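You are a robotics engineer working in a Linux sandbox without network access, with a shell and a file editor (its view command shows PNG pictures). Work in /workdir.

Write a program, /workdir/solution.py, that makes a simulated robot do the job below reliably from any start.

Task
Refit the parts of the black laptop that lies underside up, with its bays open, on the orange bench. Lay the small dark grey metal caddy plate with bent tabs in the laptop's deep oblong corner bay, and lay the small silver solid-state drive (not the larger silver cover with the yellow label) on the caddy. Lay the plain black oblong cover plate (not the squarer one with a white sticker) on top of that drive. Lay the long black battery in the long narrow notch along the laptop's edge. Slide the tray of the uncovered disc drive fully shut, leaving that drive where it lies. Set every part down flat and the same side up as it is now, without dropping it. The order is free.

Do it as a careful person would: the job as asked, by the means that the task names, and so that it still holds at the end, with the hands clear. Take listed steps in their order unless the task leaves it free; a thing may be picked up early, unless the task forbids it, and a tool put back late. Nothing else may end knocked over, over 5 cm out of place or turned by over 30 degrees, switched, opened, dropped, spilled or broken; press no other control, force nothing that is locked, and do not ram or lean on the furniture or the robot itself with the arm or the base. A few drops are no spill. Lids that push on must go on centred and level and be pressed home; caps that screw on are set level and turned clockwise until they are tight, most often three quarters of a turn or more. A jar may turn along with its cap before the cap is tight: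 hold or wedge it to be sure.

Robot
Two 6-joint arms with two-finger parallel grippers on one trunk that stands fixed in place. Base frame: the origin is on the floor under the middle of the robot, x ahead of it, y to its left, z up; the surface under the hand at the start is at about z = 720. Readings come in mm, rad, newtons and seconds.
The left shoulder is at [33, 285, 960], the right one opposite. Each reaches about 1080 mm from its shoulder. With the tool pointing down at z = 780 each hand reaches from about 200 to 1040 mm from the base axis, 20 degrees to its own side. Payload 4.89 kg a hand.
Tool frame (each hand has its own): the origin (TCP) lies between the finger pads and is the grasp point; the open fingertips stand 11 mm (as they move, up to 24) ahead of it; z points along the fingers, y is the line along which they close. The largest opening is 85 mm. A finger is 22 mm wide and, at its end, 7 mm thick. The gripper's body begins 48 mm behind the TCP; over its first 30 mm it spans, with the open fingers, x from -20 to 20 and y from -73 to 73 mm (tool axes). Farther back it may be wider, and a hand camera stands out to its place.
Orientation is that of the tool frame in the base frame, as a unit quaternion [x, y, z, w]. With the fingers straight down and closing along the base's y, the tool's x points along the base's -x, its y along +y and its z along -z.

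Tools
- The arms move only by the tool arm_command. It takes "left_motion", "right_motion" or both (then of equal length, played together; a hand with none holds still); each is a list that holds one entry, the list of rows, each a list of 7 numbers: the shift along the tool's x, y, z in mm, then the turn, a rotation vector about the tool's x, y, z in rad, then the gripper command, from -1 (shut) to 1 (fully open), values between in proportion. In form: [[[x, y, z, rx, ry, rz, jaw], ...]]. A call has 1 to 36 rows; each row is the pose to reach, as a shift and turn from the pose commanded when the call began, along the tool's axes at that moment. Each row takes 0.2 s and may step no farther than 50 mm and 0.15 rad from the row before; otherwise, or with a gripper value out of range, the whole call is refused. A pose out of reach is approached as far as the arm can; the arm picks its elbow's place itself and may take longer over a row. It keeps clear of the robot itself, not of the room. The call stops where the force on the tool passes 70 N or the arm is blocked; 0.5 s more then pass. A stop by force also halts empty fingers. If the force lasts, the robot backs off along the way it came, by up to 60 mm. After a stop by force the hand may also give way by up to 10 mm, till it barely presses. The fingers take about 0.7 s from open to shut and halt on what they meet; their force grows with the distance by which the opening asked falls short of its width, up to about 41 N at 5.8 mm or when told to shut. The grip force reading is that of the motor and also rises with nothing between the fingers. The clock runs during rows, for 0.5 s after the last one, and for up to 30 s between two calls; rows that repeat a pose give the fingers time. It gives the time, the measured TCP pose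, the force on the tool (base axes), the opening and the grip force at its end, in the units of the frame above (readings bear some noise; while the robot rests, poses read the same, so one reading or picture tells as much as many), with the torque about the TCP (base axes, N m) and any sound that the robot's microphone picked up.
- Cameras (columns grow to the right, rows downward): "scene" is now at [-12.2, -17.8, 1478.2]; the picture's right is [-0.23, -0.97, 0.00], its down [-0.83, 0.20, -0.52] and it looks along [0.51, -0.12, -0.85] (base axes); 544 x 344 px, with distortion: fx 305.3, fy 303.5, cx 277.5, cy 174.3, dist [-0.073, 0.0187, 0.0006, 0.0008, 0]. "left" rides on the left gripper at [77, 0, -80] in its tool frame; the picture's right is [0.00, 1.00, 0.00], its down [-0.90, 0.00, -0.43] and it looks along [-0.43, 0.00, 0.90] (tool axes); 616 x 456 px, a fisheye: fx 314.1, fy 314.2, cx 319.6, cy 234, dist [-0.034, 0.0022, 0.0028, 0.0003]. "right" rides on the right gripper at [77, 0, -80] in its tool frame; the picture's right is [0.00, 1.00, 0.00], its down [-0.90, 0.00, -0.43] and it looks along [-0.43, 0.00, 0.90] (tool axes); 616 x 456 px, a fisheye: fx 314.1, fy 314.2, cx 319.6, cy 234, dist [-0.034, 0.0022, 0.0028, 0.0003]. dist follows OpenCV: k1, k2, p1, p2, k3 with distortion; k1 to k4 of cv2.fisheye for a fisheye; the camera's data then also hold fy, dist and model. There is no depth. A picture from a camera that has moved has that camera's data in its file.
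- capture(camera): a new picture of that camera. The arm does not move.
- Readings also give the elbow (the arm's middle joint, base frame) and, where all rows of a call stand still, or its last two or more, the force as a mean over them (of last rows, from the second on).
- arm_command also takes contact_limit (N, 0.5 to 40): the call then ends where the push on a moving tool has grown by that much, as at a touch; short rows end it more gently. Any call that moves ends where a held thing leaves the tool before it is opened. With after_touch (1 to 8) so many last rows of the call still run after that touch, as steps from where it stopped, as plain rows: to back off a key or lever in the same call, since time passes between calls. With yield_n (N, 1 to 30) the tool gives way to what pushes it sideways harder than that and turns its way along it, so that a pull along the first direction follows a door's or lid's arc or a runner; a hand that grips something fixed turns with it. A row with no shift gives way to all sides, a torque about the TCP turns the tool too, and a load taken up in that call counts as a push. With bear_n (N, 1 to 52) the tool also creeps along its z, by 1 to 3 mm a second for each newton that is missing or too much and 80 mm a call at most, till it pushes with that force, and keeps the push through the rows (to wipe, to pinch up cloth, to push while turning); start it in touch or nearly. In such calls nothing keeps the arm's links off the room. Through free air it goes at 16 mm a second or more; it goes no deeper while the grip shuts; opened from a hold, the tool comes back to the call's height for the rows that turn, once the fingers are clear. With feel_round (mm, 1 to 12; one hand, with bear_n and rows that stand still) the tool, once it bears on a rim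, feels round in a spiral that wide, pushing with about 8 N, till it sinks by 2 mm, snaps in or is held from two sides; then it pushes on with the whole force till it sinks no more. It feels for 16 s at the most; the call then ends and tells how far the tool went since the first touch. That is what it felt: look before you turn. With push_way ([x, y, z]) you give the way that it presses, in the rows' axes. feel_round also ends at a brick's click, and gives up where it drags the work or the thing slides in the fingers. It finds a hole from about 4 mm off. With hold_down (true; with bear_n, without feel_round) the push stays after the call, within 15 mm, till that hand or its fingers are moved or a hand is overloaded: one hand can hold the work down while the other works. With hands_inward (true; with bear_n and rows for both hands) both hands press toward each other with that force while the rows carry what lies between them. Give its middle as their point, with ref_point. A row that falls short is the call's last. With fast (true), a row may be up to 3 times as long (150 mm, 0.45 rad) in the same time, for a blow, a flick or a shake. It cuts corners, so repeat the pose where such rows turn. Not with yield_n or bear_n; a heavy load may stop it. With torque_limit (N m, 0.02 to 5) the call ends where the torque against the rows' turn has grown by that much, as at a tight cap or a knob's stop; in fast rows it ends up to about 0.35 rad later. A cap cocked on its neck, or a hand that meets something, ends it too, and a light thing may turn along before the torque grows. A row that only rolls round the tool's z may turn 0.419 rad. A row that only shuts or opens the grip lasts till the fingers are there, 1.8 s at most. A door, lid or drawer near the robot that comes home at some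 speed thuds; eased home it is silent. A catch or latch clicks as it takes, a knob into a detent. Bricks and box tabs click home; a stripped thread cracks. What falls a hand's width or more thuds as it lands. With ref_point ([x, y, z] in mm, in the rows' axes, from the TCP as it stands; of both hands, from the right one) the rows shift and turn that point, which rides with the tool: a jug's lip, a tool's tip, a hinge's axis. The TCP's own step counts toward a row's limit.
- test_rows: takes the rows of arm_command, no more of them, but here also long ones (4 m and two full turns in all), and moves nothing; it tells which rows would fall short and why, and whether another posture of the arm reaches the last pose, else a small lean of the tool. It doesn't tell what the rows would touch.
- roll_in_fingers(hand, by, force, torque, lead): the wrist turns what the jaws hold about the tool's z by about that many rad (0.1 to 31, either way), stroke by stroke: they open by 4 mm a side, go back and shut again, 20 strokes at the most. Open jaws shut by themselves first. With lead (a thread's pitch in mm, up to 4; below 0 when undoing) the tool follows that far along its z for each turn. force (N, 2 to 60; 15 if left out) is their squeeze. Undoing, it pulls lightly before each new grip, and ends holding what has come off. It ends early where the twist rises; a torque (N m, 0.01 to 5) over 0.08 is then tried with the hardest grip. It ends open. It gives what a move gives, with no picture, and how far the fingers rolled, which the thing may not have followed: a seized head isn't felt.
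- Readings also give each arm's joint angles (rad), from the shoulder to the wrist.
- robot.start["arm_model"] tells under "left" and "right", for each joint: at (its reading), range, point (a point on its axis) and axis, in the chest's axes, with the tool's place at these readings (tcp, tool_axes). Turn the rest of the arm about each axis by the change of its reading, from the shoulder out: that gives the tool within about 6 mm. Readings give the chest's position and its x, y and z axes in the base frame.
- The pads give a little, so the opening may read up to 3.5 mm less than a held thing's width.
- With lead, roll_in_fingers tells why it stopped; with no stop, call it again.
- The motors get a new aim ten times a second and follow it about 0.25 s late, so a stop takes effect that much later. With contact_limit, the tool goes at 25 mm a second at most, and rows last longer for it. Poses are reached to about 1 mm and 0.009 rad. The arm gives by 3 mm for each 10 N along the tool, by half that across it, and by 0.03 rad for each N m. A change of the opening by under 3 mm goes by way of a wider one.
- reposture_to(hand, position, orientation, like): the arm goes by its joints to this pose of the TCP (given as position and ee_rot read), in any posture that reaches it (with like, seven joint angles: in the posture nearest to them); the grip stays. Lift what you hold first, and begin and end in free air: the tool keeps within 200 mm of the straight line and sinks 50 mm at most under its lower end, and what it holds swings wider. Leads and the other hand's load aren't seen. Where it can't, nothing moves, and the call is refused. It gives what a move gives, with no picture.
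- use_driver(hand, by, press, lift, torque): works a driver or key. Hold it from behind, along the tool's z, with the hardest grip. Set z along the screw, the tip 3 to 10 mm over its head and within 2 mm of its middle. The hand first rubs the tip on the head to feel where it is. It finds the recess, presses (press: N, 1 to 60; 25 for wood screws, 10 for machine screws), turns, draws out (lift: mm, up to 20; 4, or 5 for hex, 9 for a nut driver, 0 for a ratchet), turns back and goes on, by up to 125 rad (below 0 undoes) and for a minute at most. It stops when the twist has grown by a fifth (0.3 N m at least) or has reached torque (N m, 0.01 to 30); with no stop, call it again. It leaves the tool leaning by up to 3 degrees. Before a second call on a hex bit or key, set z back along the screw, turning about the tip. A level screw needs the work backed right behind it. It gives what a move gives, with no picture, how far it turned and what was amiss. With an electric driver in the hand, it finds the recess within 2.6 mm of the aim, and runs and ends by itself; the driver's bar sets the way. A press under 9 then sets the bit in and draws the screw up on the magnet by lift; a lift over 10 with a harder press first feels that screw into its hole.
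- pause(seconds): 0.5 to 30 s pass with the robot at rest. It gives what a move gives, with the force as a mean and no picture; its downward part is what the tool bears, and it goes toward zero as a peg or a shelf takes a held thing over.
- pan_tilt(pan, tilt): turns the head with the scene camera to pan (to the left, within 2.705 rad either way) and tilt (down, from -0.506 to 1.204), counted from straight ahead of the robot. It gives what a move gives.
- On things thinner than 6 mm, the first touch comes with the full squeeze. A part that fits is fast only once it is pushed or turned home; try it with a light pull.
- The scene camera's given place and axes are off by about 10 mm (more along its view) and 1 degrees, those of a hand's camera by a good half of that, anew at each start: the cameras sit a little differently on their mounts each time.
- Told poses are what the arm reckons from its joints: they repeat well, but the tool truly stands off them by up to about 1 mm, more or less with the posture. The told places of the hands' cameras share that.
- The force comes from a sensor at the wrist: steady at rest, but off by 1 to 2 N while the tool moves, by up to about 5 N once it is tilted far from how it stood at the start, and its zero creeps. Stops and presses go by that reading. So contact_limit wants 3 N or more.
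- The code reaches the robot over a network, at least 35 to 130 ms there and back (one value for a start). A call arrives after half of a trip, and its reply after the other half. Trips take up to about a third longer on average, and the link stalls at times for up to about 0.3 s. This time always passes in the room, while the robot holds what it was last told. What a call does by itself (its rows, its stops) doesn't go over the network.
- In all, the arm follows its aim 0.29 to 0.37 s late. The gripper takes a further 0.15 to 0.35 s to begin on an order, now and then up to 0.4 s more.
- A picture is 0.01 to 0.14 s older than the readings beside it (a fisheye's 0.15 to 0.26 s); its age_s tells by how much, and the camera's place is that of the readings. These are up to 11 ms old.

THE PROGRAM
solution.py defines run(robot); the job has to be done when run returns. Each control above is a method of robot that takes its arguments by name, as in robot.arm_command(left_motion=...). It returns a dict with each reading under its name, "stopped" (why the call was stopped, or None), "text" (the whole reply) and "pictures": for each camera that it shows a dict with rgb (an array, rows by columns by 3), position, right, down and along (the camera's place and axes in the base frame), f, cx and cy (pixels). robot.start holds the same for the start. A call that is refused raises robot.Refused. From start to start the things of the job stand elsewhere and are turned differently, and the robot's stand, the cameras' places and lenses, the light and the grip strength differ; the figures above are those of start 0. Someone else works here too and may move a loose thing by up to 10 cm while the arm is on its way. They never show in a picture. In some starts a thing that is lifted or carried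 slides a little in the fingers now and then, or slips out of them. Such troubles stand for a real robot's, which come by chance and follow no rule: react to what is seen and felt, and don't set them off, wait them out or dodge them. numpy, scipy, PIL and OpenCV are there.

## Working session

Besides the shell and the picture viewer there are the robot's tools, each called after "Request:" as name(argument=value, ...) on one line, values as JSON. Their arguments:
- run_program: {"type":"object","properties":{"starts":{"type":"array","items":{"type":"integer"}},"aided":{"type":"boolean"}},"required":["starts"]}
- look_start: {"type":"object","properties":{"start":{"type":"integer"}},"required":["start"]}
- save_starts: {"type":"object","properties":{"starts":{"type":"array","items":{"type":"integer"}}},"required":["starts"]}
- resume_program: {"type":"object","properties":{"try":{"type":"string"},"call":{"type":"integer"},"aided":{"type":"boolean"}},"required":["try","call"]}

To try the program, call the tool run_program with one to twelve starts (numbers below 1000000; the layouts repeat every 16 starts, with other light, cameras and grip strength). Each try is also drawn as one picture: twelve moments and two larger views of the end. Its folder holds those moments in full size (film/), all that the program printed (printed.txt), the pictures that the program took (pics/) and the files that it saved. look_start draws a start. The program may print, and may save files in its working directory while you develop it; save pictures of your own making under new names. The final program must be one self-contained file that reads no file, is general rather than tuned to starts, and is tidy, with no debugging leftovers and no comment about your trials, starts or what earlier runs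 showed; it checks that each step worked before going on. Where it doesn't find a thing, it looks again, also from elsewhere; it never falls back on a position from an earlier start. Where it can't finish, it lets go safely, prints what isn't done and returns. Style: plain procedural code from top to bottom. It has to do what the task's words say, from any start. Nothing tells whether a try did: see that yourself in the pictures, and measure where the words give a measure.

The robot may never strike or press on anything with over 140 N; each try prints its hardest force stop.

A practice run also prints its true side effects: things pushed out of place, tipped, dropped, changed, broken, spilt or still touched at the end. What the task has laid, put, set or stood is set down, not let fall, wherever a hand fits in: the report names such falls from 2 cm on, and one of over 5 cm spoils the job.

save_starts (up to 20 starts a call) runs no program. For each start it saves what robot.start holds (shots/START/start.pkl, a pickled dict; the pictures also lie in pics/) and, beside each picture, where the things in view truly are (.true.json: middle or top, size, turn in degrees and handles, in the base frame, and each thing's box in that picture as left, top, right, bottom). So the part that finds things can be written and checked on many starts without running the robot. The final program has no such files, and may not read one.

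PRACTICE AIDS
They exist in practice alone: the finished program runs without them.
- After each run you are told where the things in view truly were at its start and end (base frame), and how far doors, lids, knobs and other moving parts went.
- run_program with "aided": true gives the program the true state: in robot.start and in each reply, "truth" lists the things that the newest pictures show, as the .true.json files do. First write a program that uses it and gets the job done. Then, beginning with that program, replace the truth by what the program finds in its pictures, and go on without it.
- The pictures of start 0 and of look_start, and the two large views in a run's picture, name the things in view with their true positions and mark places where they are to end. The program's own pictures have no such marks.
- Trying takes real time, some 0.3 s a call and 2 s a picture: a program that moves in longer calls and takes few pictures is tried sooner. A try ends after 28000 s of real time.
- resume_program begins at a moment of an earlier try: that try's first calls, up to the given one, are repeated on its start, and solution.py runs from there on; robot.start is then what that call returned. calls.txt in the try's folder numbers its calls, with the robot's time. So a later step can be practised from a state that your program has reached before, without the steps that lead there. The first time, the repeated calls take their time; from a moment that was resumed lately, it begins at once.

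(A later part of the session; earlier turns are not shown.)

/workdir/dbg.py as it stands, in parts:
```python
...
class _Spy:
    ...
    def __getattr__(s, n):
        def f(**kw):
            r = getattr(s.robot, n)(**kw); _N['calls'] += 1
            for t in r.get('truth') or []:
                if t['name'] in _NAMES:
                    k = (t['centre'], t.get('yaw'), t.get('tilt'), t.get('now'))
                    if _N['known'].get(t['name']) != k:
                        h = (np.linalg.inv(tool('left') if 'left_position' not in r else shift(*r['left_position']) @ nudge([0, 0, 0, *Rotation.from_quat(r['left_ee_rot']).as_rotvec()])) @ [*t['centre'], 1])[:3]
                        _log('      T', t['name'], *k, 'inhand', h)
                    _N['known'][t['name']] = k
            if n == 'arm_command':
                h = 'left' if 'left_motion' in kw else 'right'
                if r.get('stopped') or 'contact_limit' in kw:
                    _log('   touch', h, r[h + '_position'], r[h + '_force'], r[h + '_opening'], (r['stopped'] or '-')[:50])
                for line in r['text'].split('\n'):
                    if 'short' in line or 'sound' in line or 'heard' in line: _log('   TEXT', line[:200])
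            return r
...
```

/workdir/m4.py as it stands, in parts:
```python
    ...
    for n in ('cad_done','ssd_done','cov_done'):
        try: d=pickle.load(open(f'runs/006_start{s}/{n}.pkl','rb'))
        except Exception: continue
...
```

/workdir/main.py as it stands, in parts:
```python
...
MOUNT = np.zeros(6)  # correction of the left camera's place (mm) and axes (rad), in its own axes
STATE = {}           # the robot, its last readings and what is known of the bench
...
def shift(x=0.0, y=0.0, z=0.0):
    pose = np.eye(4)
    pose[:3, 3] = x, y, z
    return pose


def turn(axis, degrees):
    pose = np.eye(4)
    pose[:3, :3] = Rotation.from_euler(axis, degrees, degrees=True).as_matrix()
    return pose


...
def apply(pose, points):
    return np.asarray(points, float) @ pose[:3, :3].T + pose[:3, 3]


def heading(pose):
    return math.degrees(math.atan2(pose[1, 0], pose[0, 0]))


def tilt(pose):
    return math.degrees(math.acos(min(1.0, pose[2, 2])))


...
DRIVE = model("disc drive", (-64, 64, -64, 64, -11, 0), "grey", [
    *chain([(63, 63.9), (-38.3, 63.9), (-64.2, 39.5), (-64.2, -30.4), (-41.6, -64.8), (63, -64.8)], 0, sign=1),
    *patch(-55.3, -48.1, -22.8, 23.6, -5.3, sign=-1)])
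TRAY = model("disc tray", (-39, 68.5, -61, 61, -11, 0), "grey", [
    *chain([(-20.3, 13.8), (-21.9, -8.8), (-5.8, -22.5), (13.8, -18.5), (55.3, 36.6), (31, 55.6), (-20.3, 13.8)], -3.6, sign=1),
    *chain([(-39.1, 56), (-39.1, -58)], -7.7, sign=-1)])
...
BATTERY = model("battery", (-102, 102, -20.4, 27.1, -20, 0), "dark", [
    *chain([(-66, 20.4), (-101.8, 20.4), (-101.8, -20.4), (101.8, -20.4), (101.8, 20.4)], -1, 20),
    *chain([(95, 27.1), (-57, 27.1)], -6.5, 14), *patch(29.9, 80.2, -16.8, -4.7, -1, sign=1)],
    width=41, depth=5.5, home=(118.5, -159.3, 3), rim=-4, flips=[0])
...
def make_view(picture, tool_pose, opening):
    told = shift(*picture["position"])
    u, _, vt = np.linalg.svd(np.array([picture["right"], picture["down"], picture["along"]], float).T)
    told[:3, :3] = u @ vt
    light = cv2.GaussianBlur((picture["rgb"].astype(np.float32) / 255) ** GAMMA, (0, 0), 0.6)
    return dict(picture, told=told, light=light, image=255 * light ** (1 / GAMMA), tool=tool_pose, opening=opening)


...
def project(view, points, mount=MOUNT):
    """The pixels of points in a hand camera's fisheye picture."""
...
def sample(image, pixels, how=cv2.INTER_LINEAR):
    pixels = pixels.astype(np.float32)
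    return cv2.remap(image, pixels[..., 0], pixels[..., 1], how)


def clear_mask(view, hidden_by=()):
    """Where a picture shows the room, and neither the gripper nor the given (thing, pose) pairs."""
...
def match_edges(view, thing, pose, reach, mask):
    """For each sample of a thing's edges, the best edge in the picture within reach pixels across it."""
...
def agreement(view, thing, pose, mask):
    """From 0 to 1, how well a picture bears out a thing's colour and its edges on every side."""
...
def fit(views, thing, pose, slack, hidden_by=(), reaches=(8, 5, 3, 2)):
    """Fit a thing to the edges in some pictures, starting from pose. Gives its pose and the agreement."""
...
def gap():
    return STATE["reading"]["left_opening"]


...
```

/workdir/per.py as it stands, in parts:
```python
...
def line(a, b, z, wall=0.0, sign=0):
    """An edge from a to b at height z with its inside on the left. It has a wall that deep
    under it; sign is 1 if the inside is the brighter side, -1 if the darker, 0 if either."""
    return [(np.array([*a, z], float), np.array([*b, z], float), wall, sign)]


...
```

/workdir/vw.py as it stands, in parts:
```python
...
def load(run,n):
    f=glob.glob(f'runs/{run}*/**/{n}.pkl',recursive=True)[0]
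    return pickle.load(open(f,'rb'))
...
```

```bash
cd /workdir; cut -c1-190 runs/008_start24/log.txt | head -150
```

```text
1 0.0       T disk caddy [280.0, 64.0, 723.0] -73.0 0 None inhand [ 345.6 -254.1  314.4]
1 0.0       T solid-state drive [948.0, 83.0, 747.0] -103.0 6 None inhand [-322.4 -235.2  289. ]
1 0.0       T laptop battery [426.0, 7.0, 730.0] -81.0 0 None inhand [ 199.6 -311.2  307.3]
1 0.0       T service cover [436.0, -313.0, 721.0] 158.0 0 None inhand [ 189.6 -631.1  317.6]
1 0.0       T disc tray [653.0, 189.0, 756.0] None None 60.0 inhand [ -27.4 -129.3  280.2]
3 2.4       T disc drive [660.0, 110.0, 758.0] -85.0 0 None inhand [-333.4  -31.2  158.8]
4 5.0 snap v001 [384.  172.  997.4] -6
7 8.0 snap v002 [ 385.2 -162.3  995.8] -30
11 10.4 snap v003 [ 580.5 -178.9  988.5] -16
13 10.4       T opened laptop [696.0, 31.0, 740.0] -85.0 0 None inhand [-58.9 -28.2 251.2]
14 13.2 snap v004 [703.7  59.6 997.9] 1
18 15.5 snap v005 [826.5  32.6 988.3] 6
21 18.4 snap v006 [635.  294.2 997.3] 18
21 18.4 locate laptop 240 [623.4 -74.9 752.4  94.1   2.1] 0.59
21 18.4 locate laptop 240 [633.5 -74.9 753.   94.9   0.1] 0.91
21 18.4 locate laptop 240 [633.9 -76.8 753.6  95.    0.2] 0.91
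24 32.7 snap v007 [645.1  38.8 963.7] -12
24 32.7 locate laptop 130 [633.6 -75.9 753.1  95.    0.2] 0.9
27 36.2 snap v008 [648.6  25.5 977.3] 5
27 36.2 locate laptop 30 [633.1 -77.1 753.7  94.9   0.4] 0.89
30 40.5 snap v009 [676.8  13.6 863.4] 95
30 40.5 locate laptop 30 [639.4 -80.4 752.5  94.8   0.3] 0.94
33 44.8 snap v010 [717.5  52.5 834.7] 5
33 44.8 locate laptop 30 [639.  -76.5 751.7  95.1   0.1] 0.85
36 49.2 snap v011 [689.8  83.2 864.1] -85
36 49.2 locate laptop 30 [638.5 -76.8 753.7  95.    0.1] 0.87
40 53.0 snap v012 [642.2 -56.9 806.7] -85
40 53.0 locate laptop 30 [638.7 -77.3 752.7  95.    0.1] 0.9
45 62.3    touch left [719.6, -79.8, 781.4] [0.6, -0.1, 0.7] 0.0 -
46 65.1    touch left [719.4, -79.3, 775.5] [0.6, 0.0, 1.0] 0.0 stopped in row 12 (left hand): the force on the to
46 68.1 feel_top left 752.0 rel -0.0
46 68.1 measure_laptop [638.7 -76.9 752.   95.1   0. ] [-0.1  3.5  2.7 -0.1  0.1 -0.2] 0.85
46 68.1 locate disc drive 240 [656.9 196.1 741.2 -83.9   2.8] 0.62
46 68.1 locate disc drive 240 [659.  109.  764.3  95.1   1.3] 0.81
46 68.1 locate disc drive 240 [690.9 408.9 729.5 168.6   1.8] 0.55
46 68.1 locate disc drive 240 [659.9 107.8 763.5  94.9   0.1] 0.81
51 82.2 snap v013 [650.8 108.3 879.6] -7
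51 82.2 locate disc drive 130 [659.4 108.6 763.6  95.1   0.4] 0.88
51 82.2 see_tray [659.5 108.6 763.1  95.    0.1] 60.61 0.92
58 96.7    touch right [664.8, 52.8, 785.9] [0.4, -1.4, 2.0] 0.0 -
59 99.4       T disc drive [660.0, 109.0, 758.0] -85.0 0 None inhand [  -0.8 -145.8   51.4]
59 99.4    touch right [664.5, 52.5, 781.9] [0.3, -1.4, 2.5] 0.0 stopped in row 9 (right hand): the force on the to
59 101.8 feel_top right 759.8 rel 2.1
60 101.8       T disc tray [653.0, 188.0, 756.0] None None 60.0 inhand [ -0.6 -66.4  53.5]
61 103.1    touch left [646.8, 254.5, 779.8] [-0.3, 0.3, 0.3] 0.0 -
62 107.3       T disc tray [658.0, 128.0, 756.0] None None 0.0 inhand [ -0.3 -63.7  22.6]
62 107.3    touch left [652.1, 191.2, 779.2] [0.7, 1.1, 0.1] 0.0 -
63 113.6       T disc tray [659.0, 127.0, 756.0] None None 0.0 inhand [ -1.3 -60.7  23.7]
63 113.6       T disc drive [660.0, 108.0, 758.0] -85.0 0 None inhand [ -0.7 -79.7  21.7]
63 113.6    touch left [652.2, 187.3, 779.8] [0.9, 0.9, 0.4] 0.0 stopped in row 12 (left hand): the force on the to
71 130.1 snap v014 [651.6 109.5 879.8] -7
71 130.1 locate disc drive 130 [659.6 106.  763.4  95.    0.2] 0.84
71 130.1 see_tray TROUBLE the tray isn't seen
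75 133.7 snap v015 [652.1 107.8 878.9] -7
75 133.7 locate disc drive 130 [659.9 106.4 763.8  95.    0.3] 0.84
75 133.7 see_tray TROUBLE the tray isn't seen
79 137.3 snap v016 [652.2 107.1 879.5] -7
79 137.3 locate disc drive 130 [659.9 106.4 763.7  95.    0.3] 0.84
79 137.3 see_tray TROUBLE the tray isn't seen
83 141.2 snap v017 [652.4 107.4 879.7] -8
83 141.2 locate disc drive 130 [659.9 106.1 763.7  95.    0.3] 0.83
83 141.2 see_tray TROUBLE the tray isn't seen
87 144.7 snap v018 [652.4 107.4 879.7] -7
87 144.7 locate disc drive 130 [659.8 106.5 763.9  95.    0.4] 0.82
87 144.7 see_tray TROUBLE the tray isn't seen
88 147.2 locate battery 240 [424.1   4.1 738.6 -80.9   1.4] 0.84
88 147.2 locate battery 240 [421.5   6.9 750.  -80.    5.4] 0.69
88 147.2 locate battery 240 [423.3   6.9 739.1 -81.    1.3] 0.91
88 147.2 locate battery 240 [422.1   5.9 744.3 -81.5   2.8] 0.75
91 158.3 snap v019 [414.7  13.  862.1] -28
91 158.3 locate battery 130 [423.1   4.8 740.9 -80.6   1.2] 0.67
94 161.3 snap v020 [418.4 174.6 957.8] -34
97 164.4 snap v021 [ 420.2 -162.7  958.1] -58
101 167.1 snap v022 [ 634.  -158.7  950.8] -45
104 169.7 snap v023 [737.7  63.5 957.3] -28
109 172.0 snap v024 [828.9  82.1 934.4] -23
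112 174.7 snap v025 [667.6 301.7 958.2] -11
112 174.7 locate battery 240 [422.9   6.7 736.8 -80.9   1.9] 0.93
112 174.7 locate battery 240 [784.   60.2 742.8 -84.2   2.5] 0.62
112 174.7 locate battery 240 [785.5  60.4 742.2  95.3   5.6] 0.61
115 186.4 snap v026 [416.3  13.  860. ] -28
115 186.4 locate battery 130 [425.8   9.  729.  -81.2   4.7] 0.68
120 193.8 snap v027 [424.4   8.6 770.7] -81
125 200.4 snap v028 [419.3  15.6 853.4] -28
125 200.4 locate battery 130 [427.   -0.8 729.7 -81.2   4.4] 0.65
125 200.4 locate battery 240 [422.9   6.7 736.8 -80.9   1.9] 0.93
125 200.4 locate battery 240 [784.   60.2 742.8 -84.2   2.5] 0.62
125 200.4 locate battery 240 [785.5  60.4 742.2  95.3   5.6] 0.61
128 210.5 snap v029 [415.3  13.1 861.5] -29
128 210.5 locate battery 130 [423.7   5.4 739.7 -81.1   0.9] 0.69
133 217.9 snap v030 [424.3   5.4 781.6] -81
133 217.9 hover_over battery [423.3   5.6 739.8 -81.1   0.4] 0.63 lean 0
136 221.0    touch left [423.1, 5.5, 754.2] [0.5, 0.8, 2.8] 49.3 -
138 226.9       T laptop battery [427.0, 7.0, 730.0] -81.0 0 None inhand [ 0.9  4.1 26.1]
139 229.1       T laptop battery [427.0, 7.0, 739.0] -81.0 0 None inhand [ 0.8  3.4 26.3]
139 231.0 pick battery [ 0.1  0.2 16.3] 41.7
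140 231.0       T laptop battery [427.0, 7.0, 775.0] -81.0 0 None inhand [ 0.5  3.9 26. ]
141 232.6 snap v031 [423.3   5.9 801. ] -81
141 232.6 see_in_hand change [ 0.2  0.   0.2  0.2  0.  -0. ] 0.84 41.7 off [ -16.8  366.3   29.9   -0.2    0.1 -176.3]
142 232.6       T laptop battery [449.0, -40.0, 775.0] 7.0 0 None inhand [-0.5  3.2 25.9]
143 236.3       T laptop battery [473.0, -92.0, 775.0] 95.0 0 None inhand [ 0.1  2.2 25.9]
144 239.9 snap v032 [475.1 -91.6 800.9] 95
144 239.9 see_in_hand change [ 7.1 -0.5 -2.   1.1  1.  -0.2] 0.53 41.7 off [-111.4  323.2   27.8    1.1    1.     0. ]
145 239.9       T laptop battery [637.0, -84.0, 786.0] 95.0 1 None inhand [-0.4  2.1 26.4]
146 242.6 snap v033 [638.6 -84.4 812.4] 95
146 242.6 see_in_hand change [ 0.2  0.   0.3  0.  -0.1  0. ] 0.55 41.7 off [-118.5  159.4   39.7    0.1    0.3    0.1]
147 242.6       T laptop battery [786.0, 48.0, 787.0] 95.0 2 None inhand [-0.1  1.9 26.4]
148 245.6       T laptop battery [786.0, 48.0, 788.0] 95.0 2 None inhand [-0.1  1.9 25.4]
148 245.6 snap v034 [787.4  47.7 813.4] 95
148 245.6 see_in_hand change [-5.6  0.3  3.1 -0.6  0.3 -0. ] 0.65 41.7 off [-5.8 -0.3 43.8 -0.5  0.2 -0.2]
148 245.6 follow_laptop [ 0.2  0.1  0.2 -0.   0.  -0.1] 0.78
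149 245.6       T laptop battery [785.0, 54.0, 767.0] 95.0 1 None inhand [-0.   1.9 26.3]
150 247.6       T laptop battery [785.0, 54.0, 766.0] 95.0 1 None inhand [-0.   2.1 26.1]
151 248.9 snap v035 [786.8  53.6 792.1] 95
151 248.9 see_in_hand change [ 5.8 -0.1 -2.7 -0.4  0.4 -0. ] 0.67 41.7 off [ 6.1 -0.2 19.9 -0.4  0.1 -0.2]
151 248.9 follow_laptop [-0.2  0.1  0.2  0.1 -0.1  0.1] 0.89
152 248.9       T laptop battery [785.0, 54.0, 770.0] 95.0 1 None inhand [ 0.2  2.  25.8]
153 250.5       T laptop battery [784.0, 48.0, 770.0] 96.0 1 None inhand [-0.1  2.6 25.9]
154 251.9       T laptop battery [785.0, 48.0, 769.0] 95.0 1 None inhand [-0.1  2.5 26. ]
155 253.2 snap v036 [787.4  47.6 795. ] 95
155 253.2 see_in_hand change [-0.  -0.5 -0.3 -0.3 -0.   0. ] 0.68 41.7 off [ 0.  -0.7 22.5 -0.2  0.1 -0.1]
155 253.2 follow_laptop [-0.2 -0.2  0.2  0.1 -0.1  0.1] 0.88
156 253.2       T laptop battery [784.0, 48.0, 769.0] 96.0 2 None inhand [-0.2  2.7 26.3]
157 254.8       T laptop battery [784.0, 48.0, 770.0] 96.0 2 None inhand [-0.2  2.8 26.6]
158 256.2       T laptop battery [785.0, 48.0, 764.0] 96.0 1 None inhand [-0.4  1.8 26.2]
158 256.2    touch left [786.9, 47.2, 790.2] [-0.2, 1.2, -0.1] 41.7 stopped in row 11 (left hand): the force on the to
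159 259.0 snap v037 [786.9  47.2 790.2] 96
159 259.0 see_in_hand TROUBLE the battery isn't seen in the fingers
159 259.0 lower TROUBLE the battery isn't seen in the fingers
160 259.0       T laptop battery [785.0, 47.0, 764.0] 95.0 1 None inhand [ 0.3  2.2 25.7]
160 259.0    touch left [787.2, 47.1, 789.7] [-0.5, 1.4, -0.7] 41.7 stopped in row 3 (left hand): the force on the too
161 260.5       T laptop battery [785.0, 48.0, 754.0] 95.0 5 None inhand [-0.3  2.1 35.7]
171 275.6 snap v038 [781.5 109.6 846.4] -85
171 275.6 follow_laptop [-0.1  0.8 -0.1  0.   0.1 -0.3] 0.73
171 275.6 locate battery 15 [786.4  48.  745.5 -84.7   9.2] 0.49
175 283.5    touch left [786.0, 47.6, 787.2] [1.0, 1.2, 2.2] 0.0 stopped in row 9 (left hand): the force on the too
175 285.9 feel_top left 763.7 rel 9.0
177 287.2       T laptop battery [785.0, 54.0, 745.0] 95.0 0 None inhand [ 1.2 -0.1 40.7]
177 287.2    touch left [786.0, 54.2, 785.7] [0.9, 0.0, 0.4] 0.0 -
182 298.1 snap v039 [787.2  48.4 861.6] -85
182 298.1 follow_laptop [-0.4 -0.4 -0.  -0.  -0.  -0. ] 0.88
182 298.1 locate battery 15 [784.9  54.2 758.9  94.2   6.8] 0.56
186 306.3    touch left [784.9, 54.1, 785.5] [0.8, 1.1, 0.7] 0.0 -
187 309.0    touch left [784.9, 54.1, 778.3] [0.5, 0.9, 1.7] 0.0 stopped in row 12 (left hand): the force on the to
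187 312.0 feel_top left 754.8 rel -0.4
187 312.0 settled battery True
189 315.1 locate caddy 240 [279.6  61.7 724.3  17.2   0.3] 0.66
189 315.1 locate caddy 240 [289.3  73.5 746.1  16.6   3.4] 0.62
189 315.1 locate caddy 240 [ 633.5 -128.9  726.9 -175.7    2.4] 0.55
189 315.1 locate caddy 240 [637.9 391.6 765.8  77.9   4. ] 0.56
```

View /workdir/runs/008_start24/film.png

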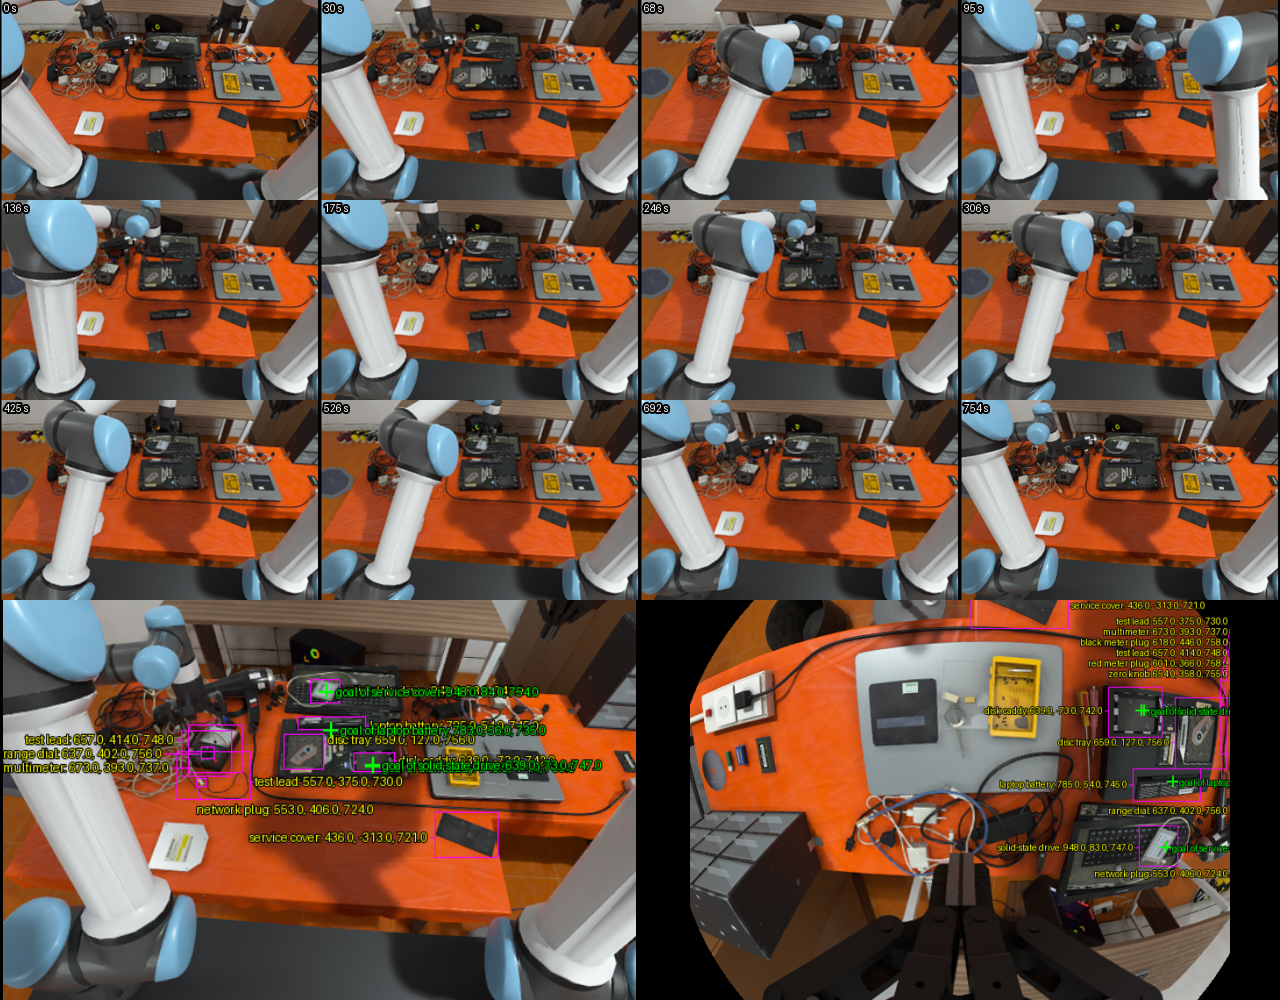

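```bash
cd /workdir; grep -v " 240 " runs/008_start24/log.txt | cut -c1-170 | sed -n '/settled battery/,$p' | head -62
cat > d2.py <<'E'
import pickle,glob,cv2,numpy as np
import main
from main import *
np.set_printoptions(precision=2,suppress=True,linewidth=170)
STATE.update(placed=[])
def V(run,n):
    f=glob.glob(f'runs/{run}*/v{n:03d}.pkl')[0]; d=pickle.load(open(f,'rb')); p=d['pic']
    v=make_view(p,p['tool'],p['opening']); MOUNT[:]=d['mount']; STATE['laptop']=d['laptop']; v['known']=d['known']; v['name']=f"{f.split('/')[1]} {n}"; v['mount']=d['mount']; v['laptop']=d['laptop']; return v
CAL=pickle.load(open('cal.pkl','rb'))
def O(s,n):
    d=pickle.load(open(f'runs/006_start{s}/{n}.pkl','rb')); r=d['r']; T=shift(*r['left_position']); T[:3,:3]=Rotation.from_quat(r['left_ee_rot']).as_matrix()
    v=make_view(d['pic'],T,r['left_opening']); v['truth']={t['name']:t for t in d['truth'] or []}; v['name']=f'{s} {n}'; MOUNT[:]=CAL[s][0]; STATE['laptop']=CAL[s][1]; v['mount']=CAL[s][0]; v['laptop']=CAL[s][1]; return v
def gam(im,g=0.6): return (255*(np.clip(im,0,255)/255.)**g).astype(np.uint8)
def overlay(v,items,sc=1.0,mask=None,reach=2,g=0.6,crop=None):
    MOUNT[:]=v['mount']
    im=cv2.resize(gam(v['rgb'][...,::-1],g),None,fx=sc,fy=sc,interpolation=cv2.INTER_CUBIC)
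    mask=clear_mask(v) if mask is None else mask
    cs,_=cv2.findContours(cv2.resize(mask,None,fx=sc,fy=sc),cv2.RETR_LIST,cv2.CHAIN_APPROX_NONE); cv2.drawContours(im,cs,-1,(255,128,0),1)
    for th,pose in items:
        m=match_edges(v,th,pose,reach,mask); p=project(v,apply(pose,m['point']))
        for q,o,w,vis in zip(p,m['offset'],m['weight'],m['visible']):
            if vis: cv2.circle(im,tuple((((q+0.5)*sc-0.5)*8).astype(int)),10,(0,255,0) if w>0 and abs(o)<1 else (0,0,255),-1,cv2.LINE_AA,3)
    if crop: x,y,w,h=(np.array(crop)*sc).astype(int); im=im[y:y+h,x:x+w].copy()
    cv2.putText(im,v.get('name',''),(5,20),0,0.6,(0,255,255),2); return im
def montage(ims,c=2,fn='v/a.png'):
    ims=list(ims)
    while len(ims)%c: ims.append(ims[0]*0)
    cv2.imwrite(fn,np.vstack([np.hstack(ims[i:i+c]) for i in range(0,len(ims),c)]))
def P(p): return np.r_[p[:3,3],heading(p),tilt(p)]
def six(x): return np.r_[x[:3],np.degrees(x[3:])]
def pose(x,y,z,h): return shift(x,y,z)@turn('z',h)
E
cat > t17.py <<'E'
from d2 import *
ims=[]
v=V('008',14); d=pose(659.6,106.3,763,95); ims.append(overlay(v,[(DRIVE,d),(TRAY,d)]))
v=V('008',19); ims.append(overlay(v,[(BATTERY,pose(423.3,5.6,740,-81))]))
v=V('008',30); ims.append(overlay(v,[(BATTERY,pose(423.3,5.6,740,-81))]))
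H=np.linalg.inv(V('008',31)['tool'])@pose(423.3,5.8,785,-81)
for n in (31,32,35):
    v=V('008',n); ims.append(overlay(v,[(BATTERY,v['tool']@H)]))
montage(ims,3)
E
python t17.py
```

```text
187 312.0 settled battery True
194 329.0 snap v040 [281.9  60.2 814.3] -39
194 329.0 locate caddy 130 [280.2  62.6 724.7  17.3   0.6] 0.84
200 337.1 snap v041 [279.7  62.2 759.3] 17
200 337.1 hover_over caddy [279.7  63.4 726.1  17.    0.3] 0.57 lean 0
203 340.1    touch left [279.8, 63.0, 731.8] [0.1, 1.1, 2.3] 82.3 -
206 348.6       T disk caddy [280.0, 64.0, 732.0] -73.0 0 None inhand [-0.5 -0.2 12.3]
206 350.3 pick caddy [ 0.3 -0.4  9.3] 73.6
207 350.3       T disk caddy [280.0, 64.0, 767.0] -73.0 0 None inhand [-0.6 -0.2 12.5]
208 351.9 snap v042 [279.4  64.  779.5] 17
208 351.9 see_in_hand change [ 0.4  0.2 -0.1  0.  -0.5 -0.1] 0.91 73.6 off [170.8 345.4  26.   -0.1  -0.2 -78.2]
209 351.9       T disk caddy [520.0, -86.0, 768.0] -175.0 0 None inhand [ 0.4  0.9 12.4]
210 356.0 snap v043 [519.1 -86.6 780.4] -85
210 356.0 see_in_hand change [ 0.4  0.8 -0.1  0.1  0.1  0.1] 0.91 73.6 off [   1.  -119.8   26.8    0.2    0.2    0.2]
211 356.0       T disk caddy [639.0, -75.0, 777.0] -175.0 0 None inhand [ 0.6  0.8 12.7]
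212 358.4 snap v044 [638.2 -75.7 789.7] -85
212 358.4 see_in_hand change [ 0.4  0.  -0.4  0.   0.   0. ] 0.83 73.6 off [ 1.3 -0.2 35.7  0.1 -0.1  0.2]
213 358.4       T disk caddy [640.0, -74.0, 779.0] -175.0 0 None inhand [ 1.2  1.1 12.4]
214 359.9 snap v045 [639.  -75.3 791.4] -85
214 359.9 see_in_hand change [-0.4 -0.3  0.   0.   0.  -0. ] 0.87 73.6 off [ 0.5  0.3 37.4  0.1 -0.1  0.2]
214 359.9 follow_laptop [ 0.3 -0.3 -0.  -0.   0.   0. ] 0.83
215 359.9       T disk caddy [640.0, -73.0, 761.0] -175.0 0 None inhand [ 1.   1.  12.7]
216 361.9       T disk caddy [640.0, -73.0, 760.0] -175.0 1 None inhand [ 0.6  1.1 12.7]
217 363.2       T disk caddy [639.0, -73.0, 755.0] -175.0 1 None inhand [ 1.2  0.5 12.1]
217 363.2    touch left [638.6, -74.3, 767.1] [-0.6, 1.4, 1.3] 73.6 stopped in row 11 (left hand): the force on the to
218 365.9 snap v046 [638.6 -74.3 767.1] -85
218 365.9 see_in_hand change [ 0.3 -0.   0.3 -0.2  0.2  0. ] 0.87 73.6 off [-0.3 -0.  13.4 -0.1  0.4  0.2]
218 365.9 follow_laptop [ 0.5 -0.2  0.1 -0.   0.   0. ] 0.88
219 365.9       T disk caddy [639.0, -73.0, 742.0] -175.0 0 None inhand [ 1.2  0.5 25.1]
220 370.3 lower caddy
226 376.7 snap v047 [640.8 -94.3 807.8] -85
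226 376.7 follow_laptop [ 0.3 -0.2 -0.4 -0.1  0.   0. ] 0.89
226 376.7 locate caddy 15 [638.1 -64.6 744.2 -85.    0.1] 0.31
226 376.7 settled caddy False
232 382.6 snap v048 [641.  -93.6 807. ] -85
232 382.6 follow_laptop [ 0.1 -0.2 -0.1 -0.1  0.   0. ] 0.84
232 382.6 locate caddy 15 [637.8 -60.4 744.8  94.5   0.5] 0.32
232 382.6 settled caddy False
237 388.6 snap v049 [641.3 -74.6 814.5] -21
237 388.6 locate caddy 130 [631.1  11.8 730.9   5.    2.9] 0.5
242 401.2 snap v050 [281.9  59.9 814.2] -38
242 401.2 locate caddy 130 [195.2  77.2 722.9  87.8   7.7] 0.38
246 406.9 snap v051 [641.4 391.3 858.6] 17
246 406.9 locate caddy 130 [635.2 398.1 760.7  77.6   4.7] 0.53
250 412.6 snap v052 [ 636.6 -129.7  817.6] -24
250 412.6 locate caddy 130 [ 583.8 -260.4  728.7   -0.1    2.1] 0.36
253 416.4 snap v053 [417.1 173.9 958.9] -34
256 419.5 snap v054 [ 419.2 -162.7  957.3] -58
260 422.1 snap v055 [ 634.6 -159.4  952. ] -45
263 424.7 snap v056 [737.2  63.9 957.7] -28
268 427.0 snap v057 [829.3  81.8 933.7] -24
271 429.8 snap v058 [666.3 300.3 959.8] -11
274 438.6 snap v059 [640.3 392.5 855.5] 17
274 438.6 locate caddy 130 [ 635.1  398.   761.7 -103.4    3.6] 0.51
277 442.7 snap v060 [449.2 170.8 918.8] -63
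280 445.8 snap v061 [ 449.9 -168.9  918.7] -86
284 448.7 snap v062 [ 688.8 -160.1  915. ] -74
287 451.2 snap v063 [769.1  61.8 917.9] -57
292 453.6 snap v064 [900.5 105.4 901.4] -53
295 456.3 snap v065 [698.7 299.9 920.2] -40
298 465.4 snap v066 [708.9 383.8 842.9] 17
298 465.4 locate caddy 130 [ 640.5  397.1  758.9 -102.2    2.4] 0.51
```

View /workdir/v/a.png

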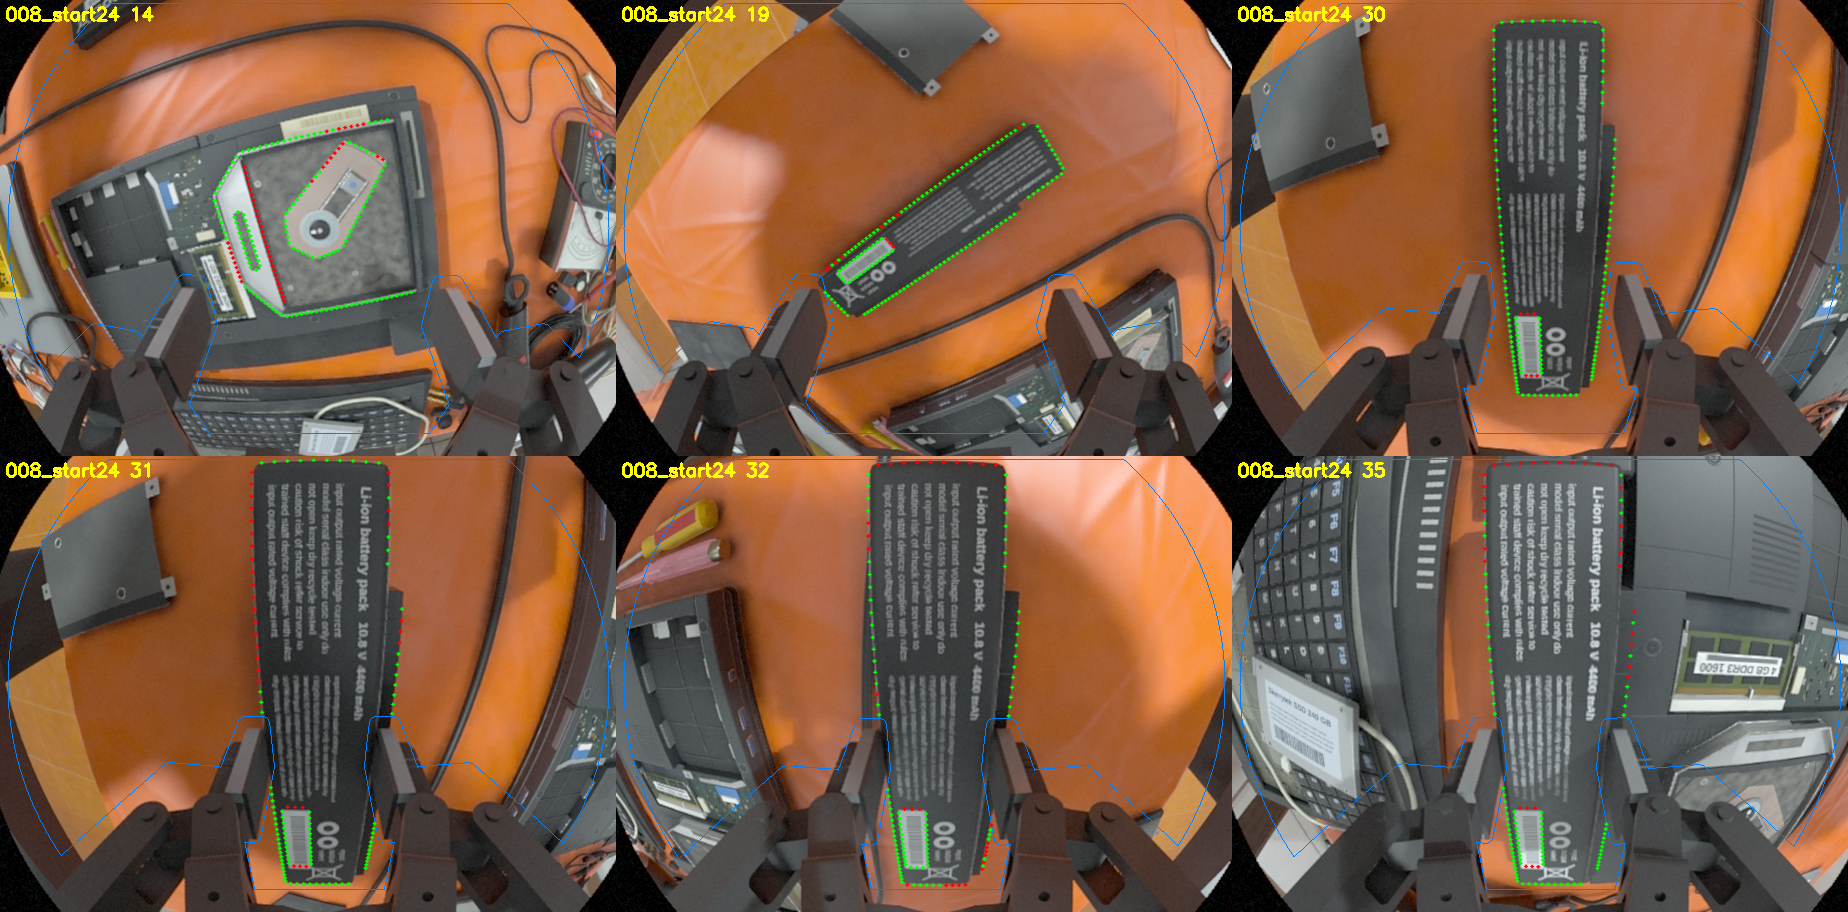

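```bash
cd /workdir; cat >> d2.py <<'E'
def parts(view,thing,pose,mask=None):
    mask=clear_mask(view) if mask is None else mask
    match = match_edges(view, thing, pose, 4, mask)
    good = np.minimum(2 * match["weight"], 1) * np.exp(-(match["offset"] / 0.8) ** 4)
    side = np.round(np.arctan2(thing["out"][:, 1], thing["out"][:, 0]) / (np.pi / 2)).astype(int) % 4
    s=(np.bincount(side, good) + 1) / (np.bincount(side, match["visible"]) + 2)
    a=agreement(view,thing,pose,mask)
    return np.r_[a,s,a/np.prod(s)**0.25]
def rect(v,pose,x0,x1,y0,y1,z=0,res=6,g=0.6):
    MOUNT[:]=v['mount']
    x,y=np.meshgrid(np.arange(x0,x1,1/res),np.arange(y1,y0,-1/res))
    im=gam(sample(v['rgb'],project(v,apply(pose,np.dstack([x,y,0*x+z]))),cv2.INTER_CUBIC)[...,::-1],g).copy()
    for t in range(int(np.ceil(x0/10))*10,x1,10):
        cv2.line(im,(int((t-x0)*res),0),(int((t-x0)*res),8),(0,255,255),1); cv2.putText(im,str(t),(int((t-x0)*res)-10,20),0,0.35,(0,255,255),1)
    for t in range(int(np.ceil(y0/10))*10,y1,10):
        cv2.line(im,(0,int((y1-t)*res)),(8,int((y1-t)*res)),(0,255,255),1); cv2.putText(im,str(t),(10,int((y1-t)*res)+4),0,0.35,(0,255,255),1)
    return im
E
cat > t18.py <<'E'
from d2 import *
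ims=[]
for n in (19,26,29,30,2):
    v=V('008',n); 
    if n==2: MOUNT[:]=V('008',19)['mount']; v['mount']=MOUNT.copy()
    p,q=fit([v],BATTERY,pose(423.3,5.6,740,-81),(3,3,.5,.5,.5,2),reaches=(4,3,2)); print(n,P(p),parts(v,BATTERY,p))
    if n in(19,30): ims.append(rect(v,p,-115,115,-32,36,res=7))
for s in (17,20):
    v=O(s,'bat_near'); t=v['truth']['laptop battery']
    p,q=fit([v],BATTERY,pose(*t['centre'][:2],740,t['yaw'])@shift(0,-3.3),(3,3,.5,.5,.5,2)); print(s,P(p),parts(v,BATTERY,p)); ims.append(rect(v,p,-115,115,-32,36,res=7))
montage(ims,1)
E
python t18.py
```

```text
19 [423.4    5.53 739.88 -81.06   0.2 ] [0.71 0.73 0.95 0.73 0.51 1.  ]
26 [423.4    5.57 739.82 -81.     0.19] [0.68 0.74 0.96 0.72 0.42 1.  ]
29 [423.55   5.45 739.76 -81.02   0.23] [0.67 0.77 0.96 0.73 0.38 1.  ]
30 [423.17   5.58 739.6  -81.18   0.26] [0.83 0.73 0.97 0.73 0.91 1.  ]
2 [422.91   6.62 739.87 -81.01   0.25] [0.9  0.9  0.98 0.87 0.84 1.  ]
17 [377.9  -63.26 739.9  -89.9    0.14] [0.83 0.72 0.96 0.73 0.91 1.  ]Traceback (most recent call last):
  File "/workdir/t18.py", line 9, in <module>
    v=O(s,'bat_near'); t=v['truth']['laptop battery']
  File "/workdir/d2.py", line 11, in O
    d=pickle.load(open(f'runs/006_start{s}/{n}.pkl','rb')); r=d['r']; T=shift(*r['left_position']); T[:3,:3]=Rotation.from_quat(r['left_ee_rot']).as_matrix()
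                  ~~~~^^^^^^^^^^^^^^^^^^^^^^^^^^^^^^^^^^^
FileNotFoundError: [Errno 2] No such file or directory: 'runs/006_start20/bat_near.pkl'
```

View /workdir/v/a.png

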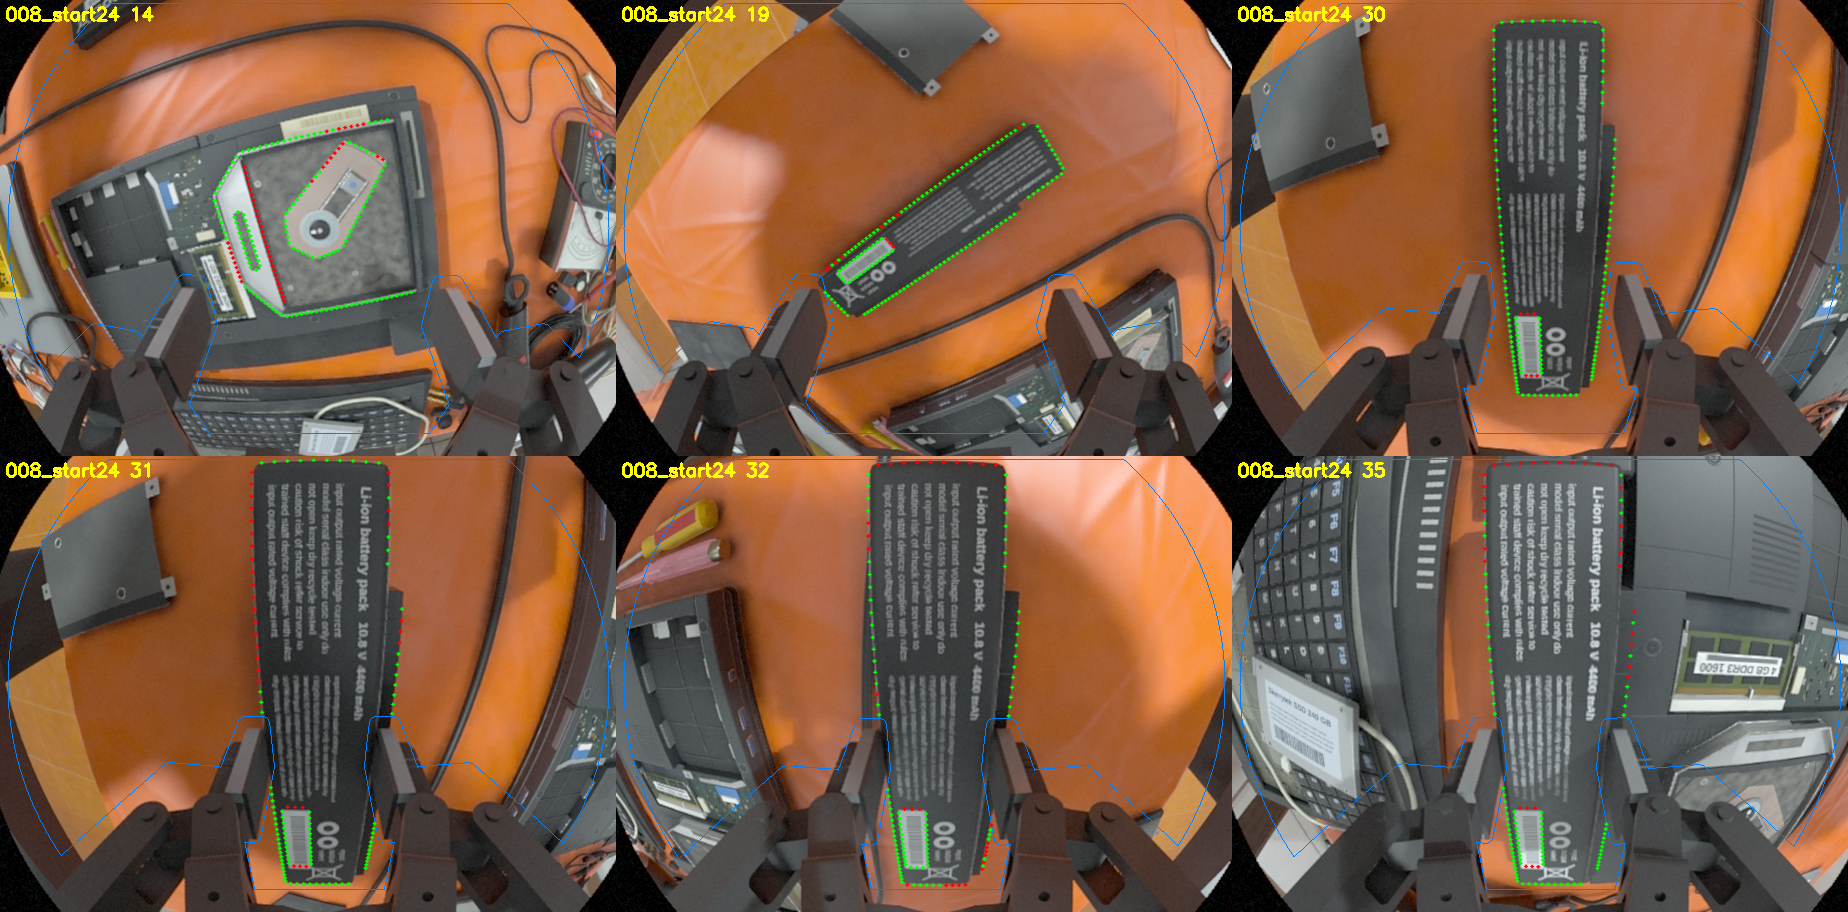

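```bash
cd /workdir; ls runs/006_start*/bat_near.pkl; sed -i 's/for s in (17,20)/for s in (17,21)/' t18.py; python t18.py | tail -1
```

```text
runs/006_start16/bat_near.pkl
runs/006_start17/bat_near.pkl
runs/006_start18/bat_near.pkl
runs/006_start21/bat_near.pkl
runs/006_start22/bat_near.pkl
runs/006_start23/bat_near.pkl
21 [ 333.48  -96.94  738.56 -159.45    0.29] [0.93 0.9  0.96 0.92 0.93 1.  ]
```

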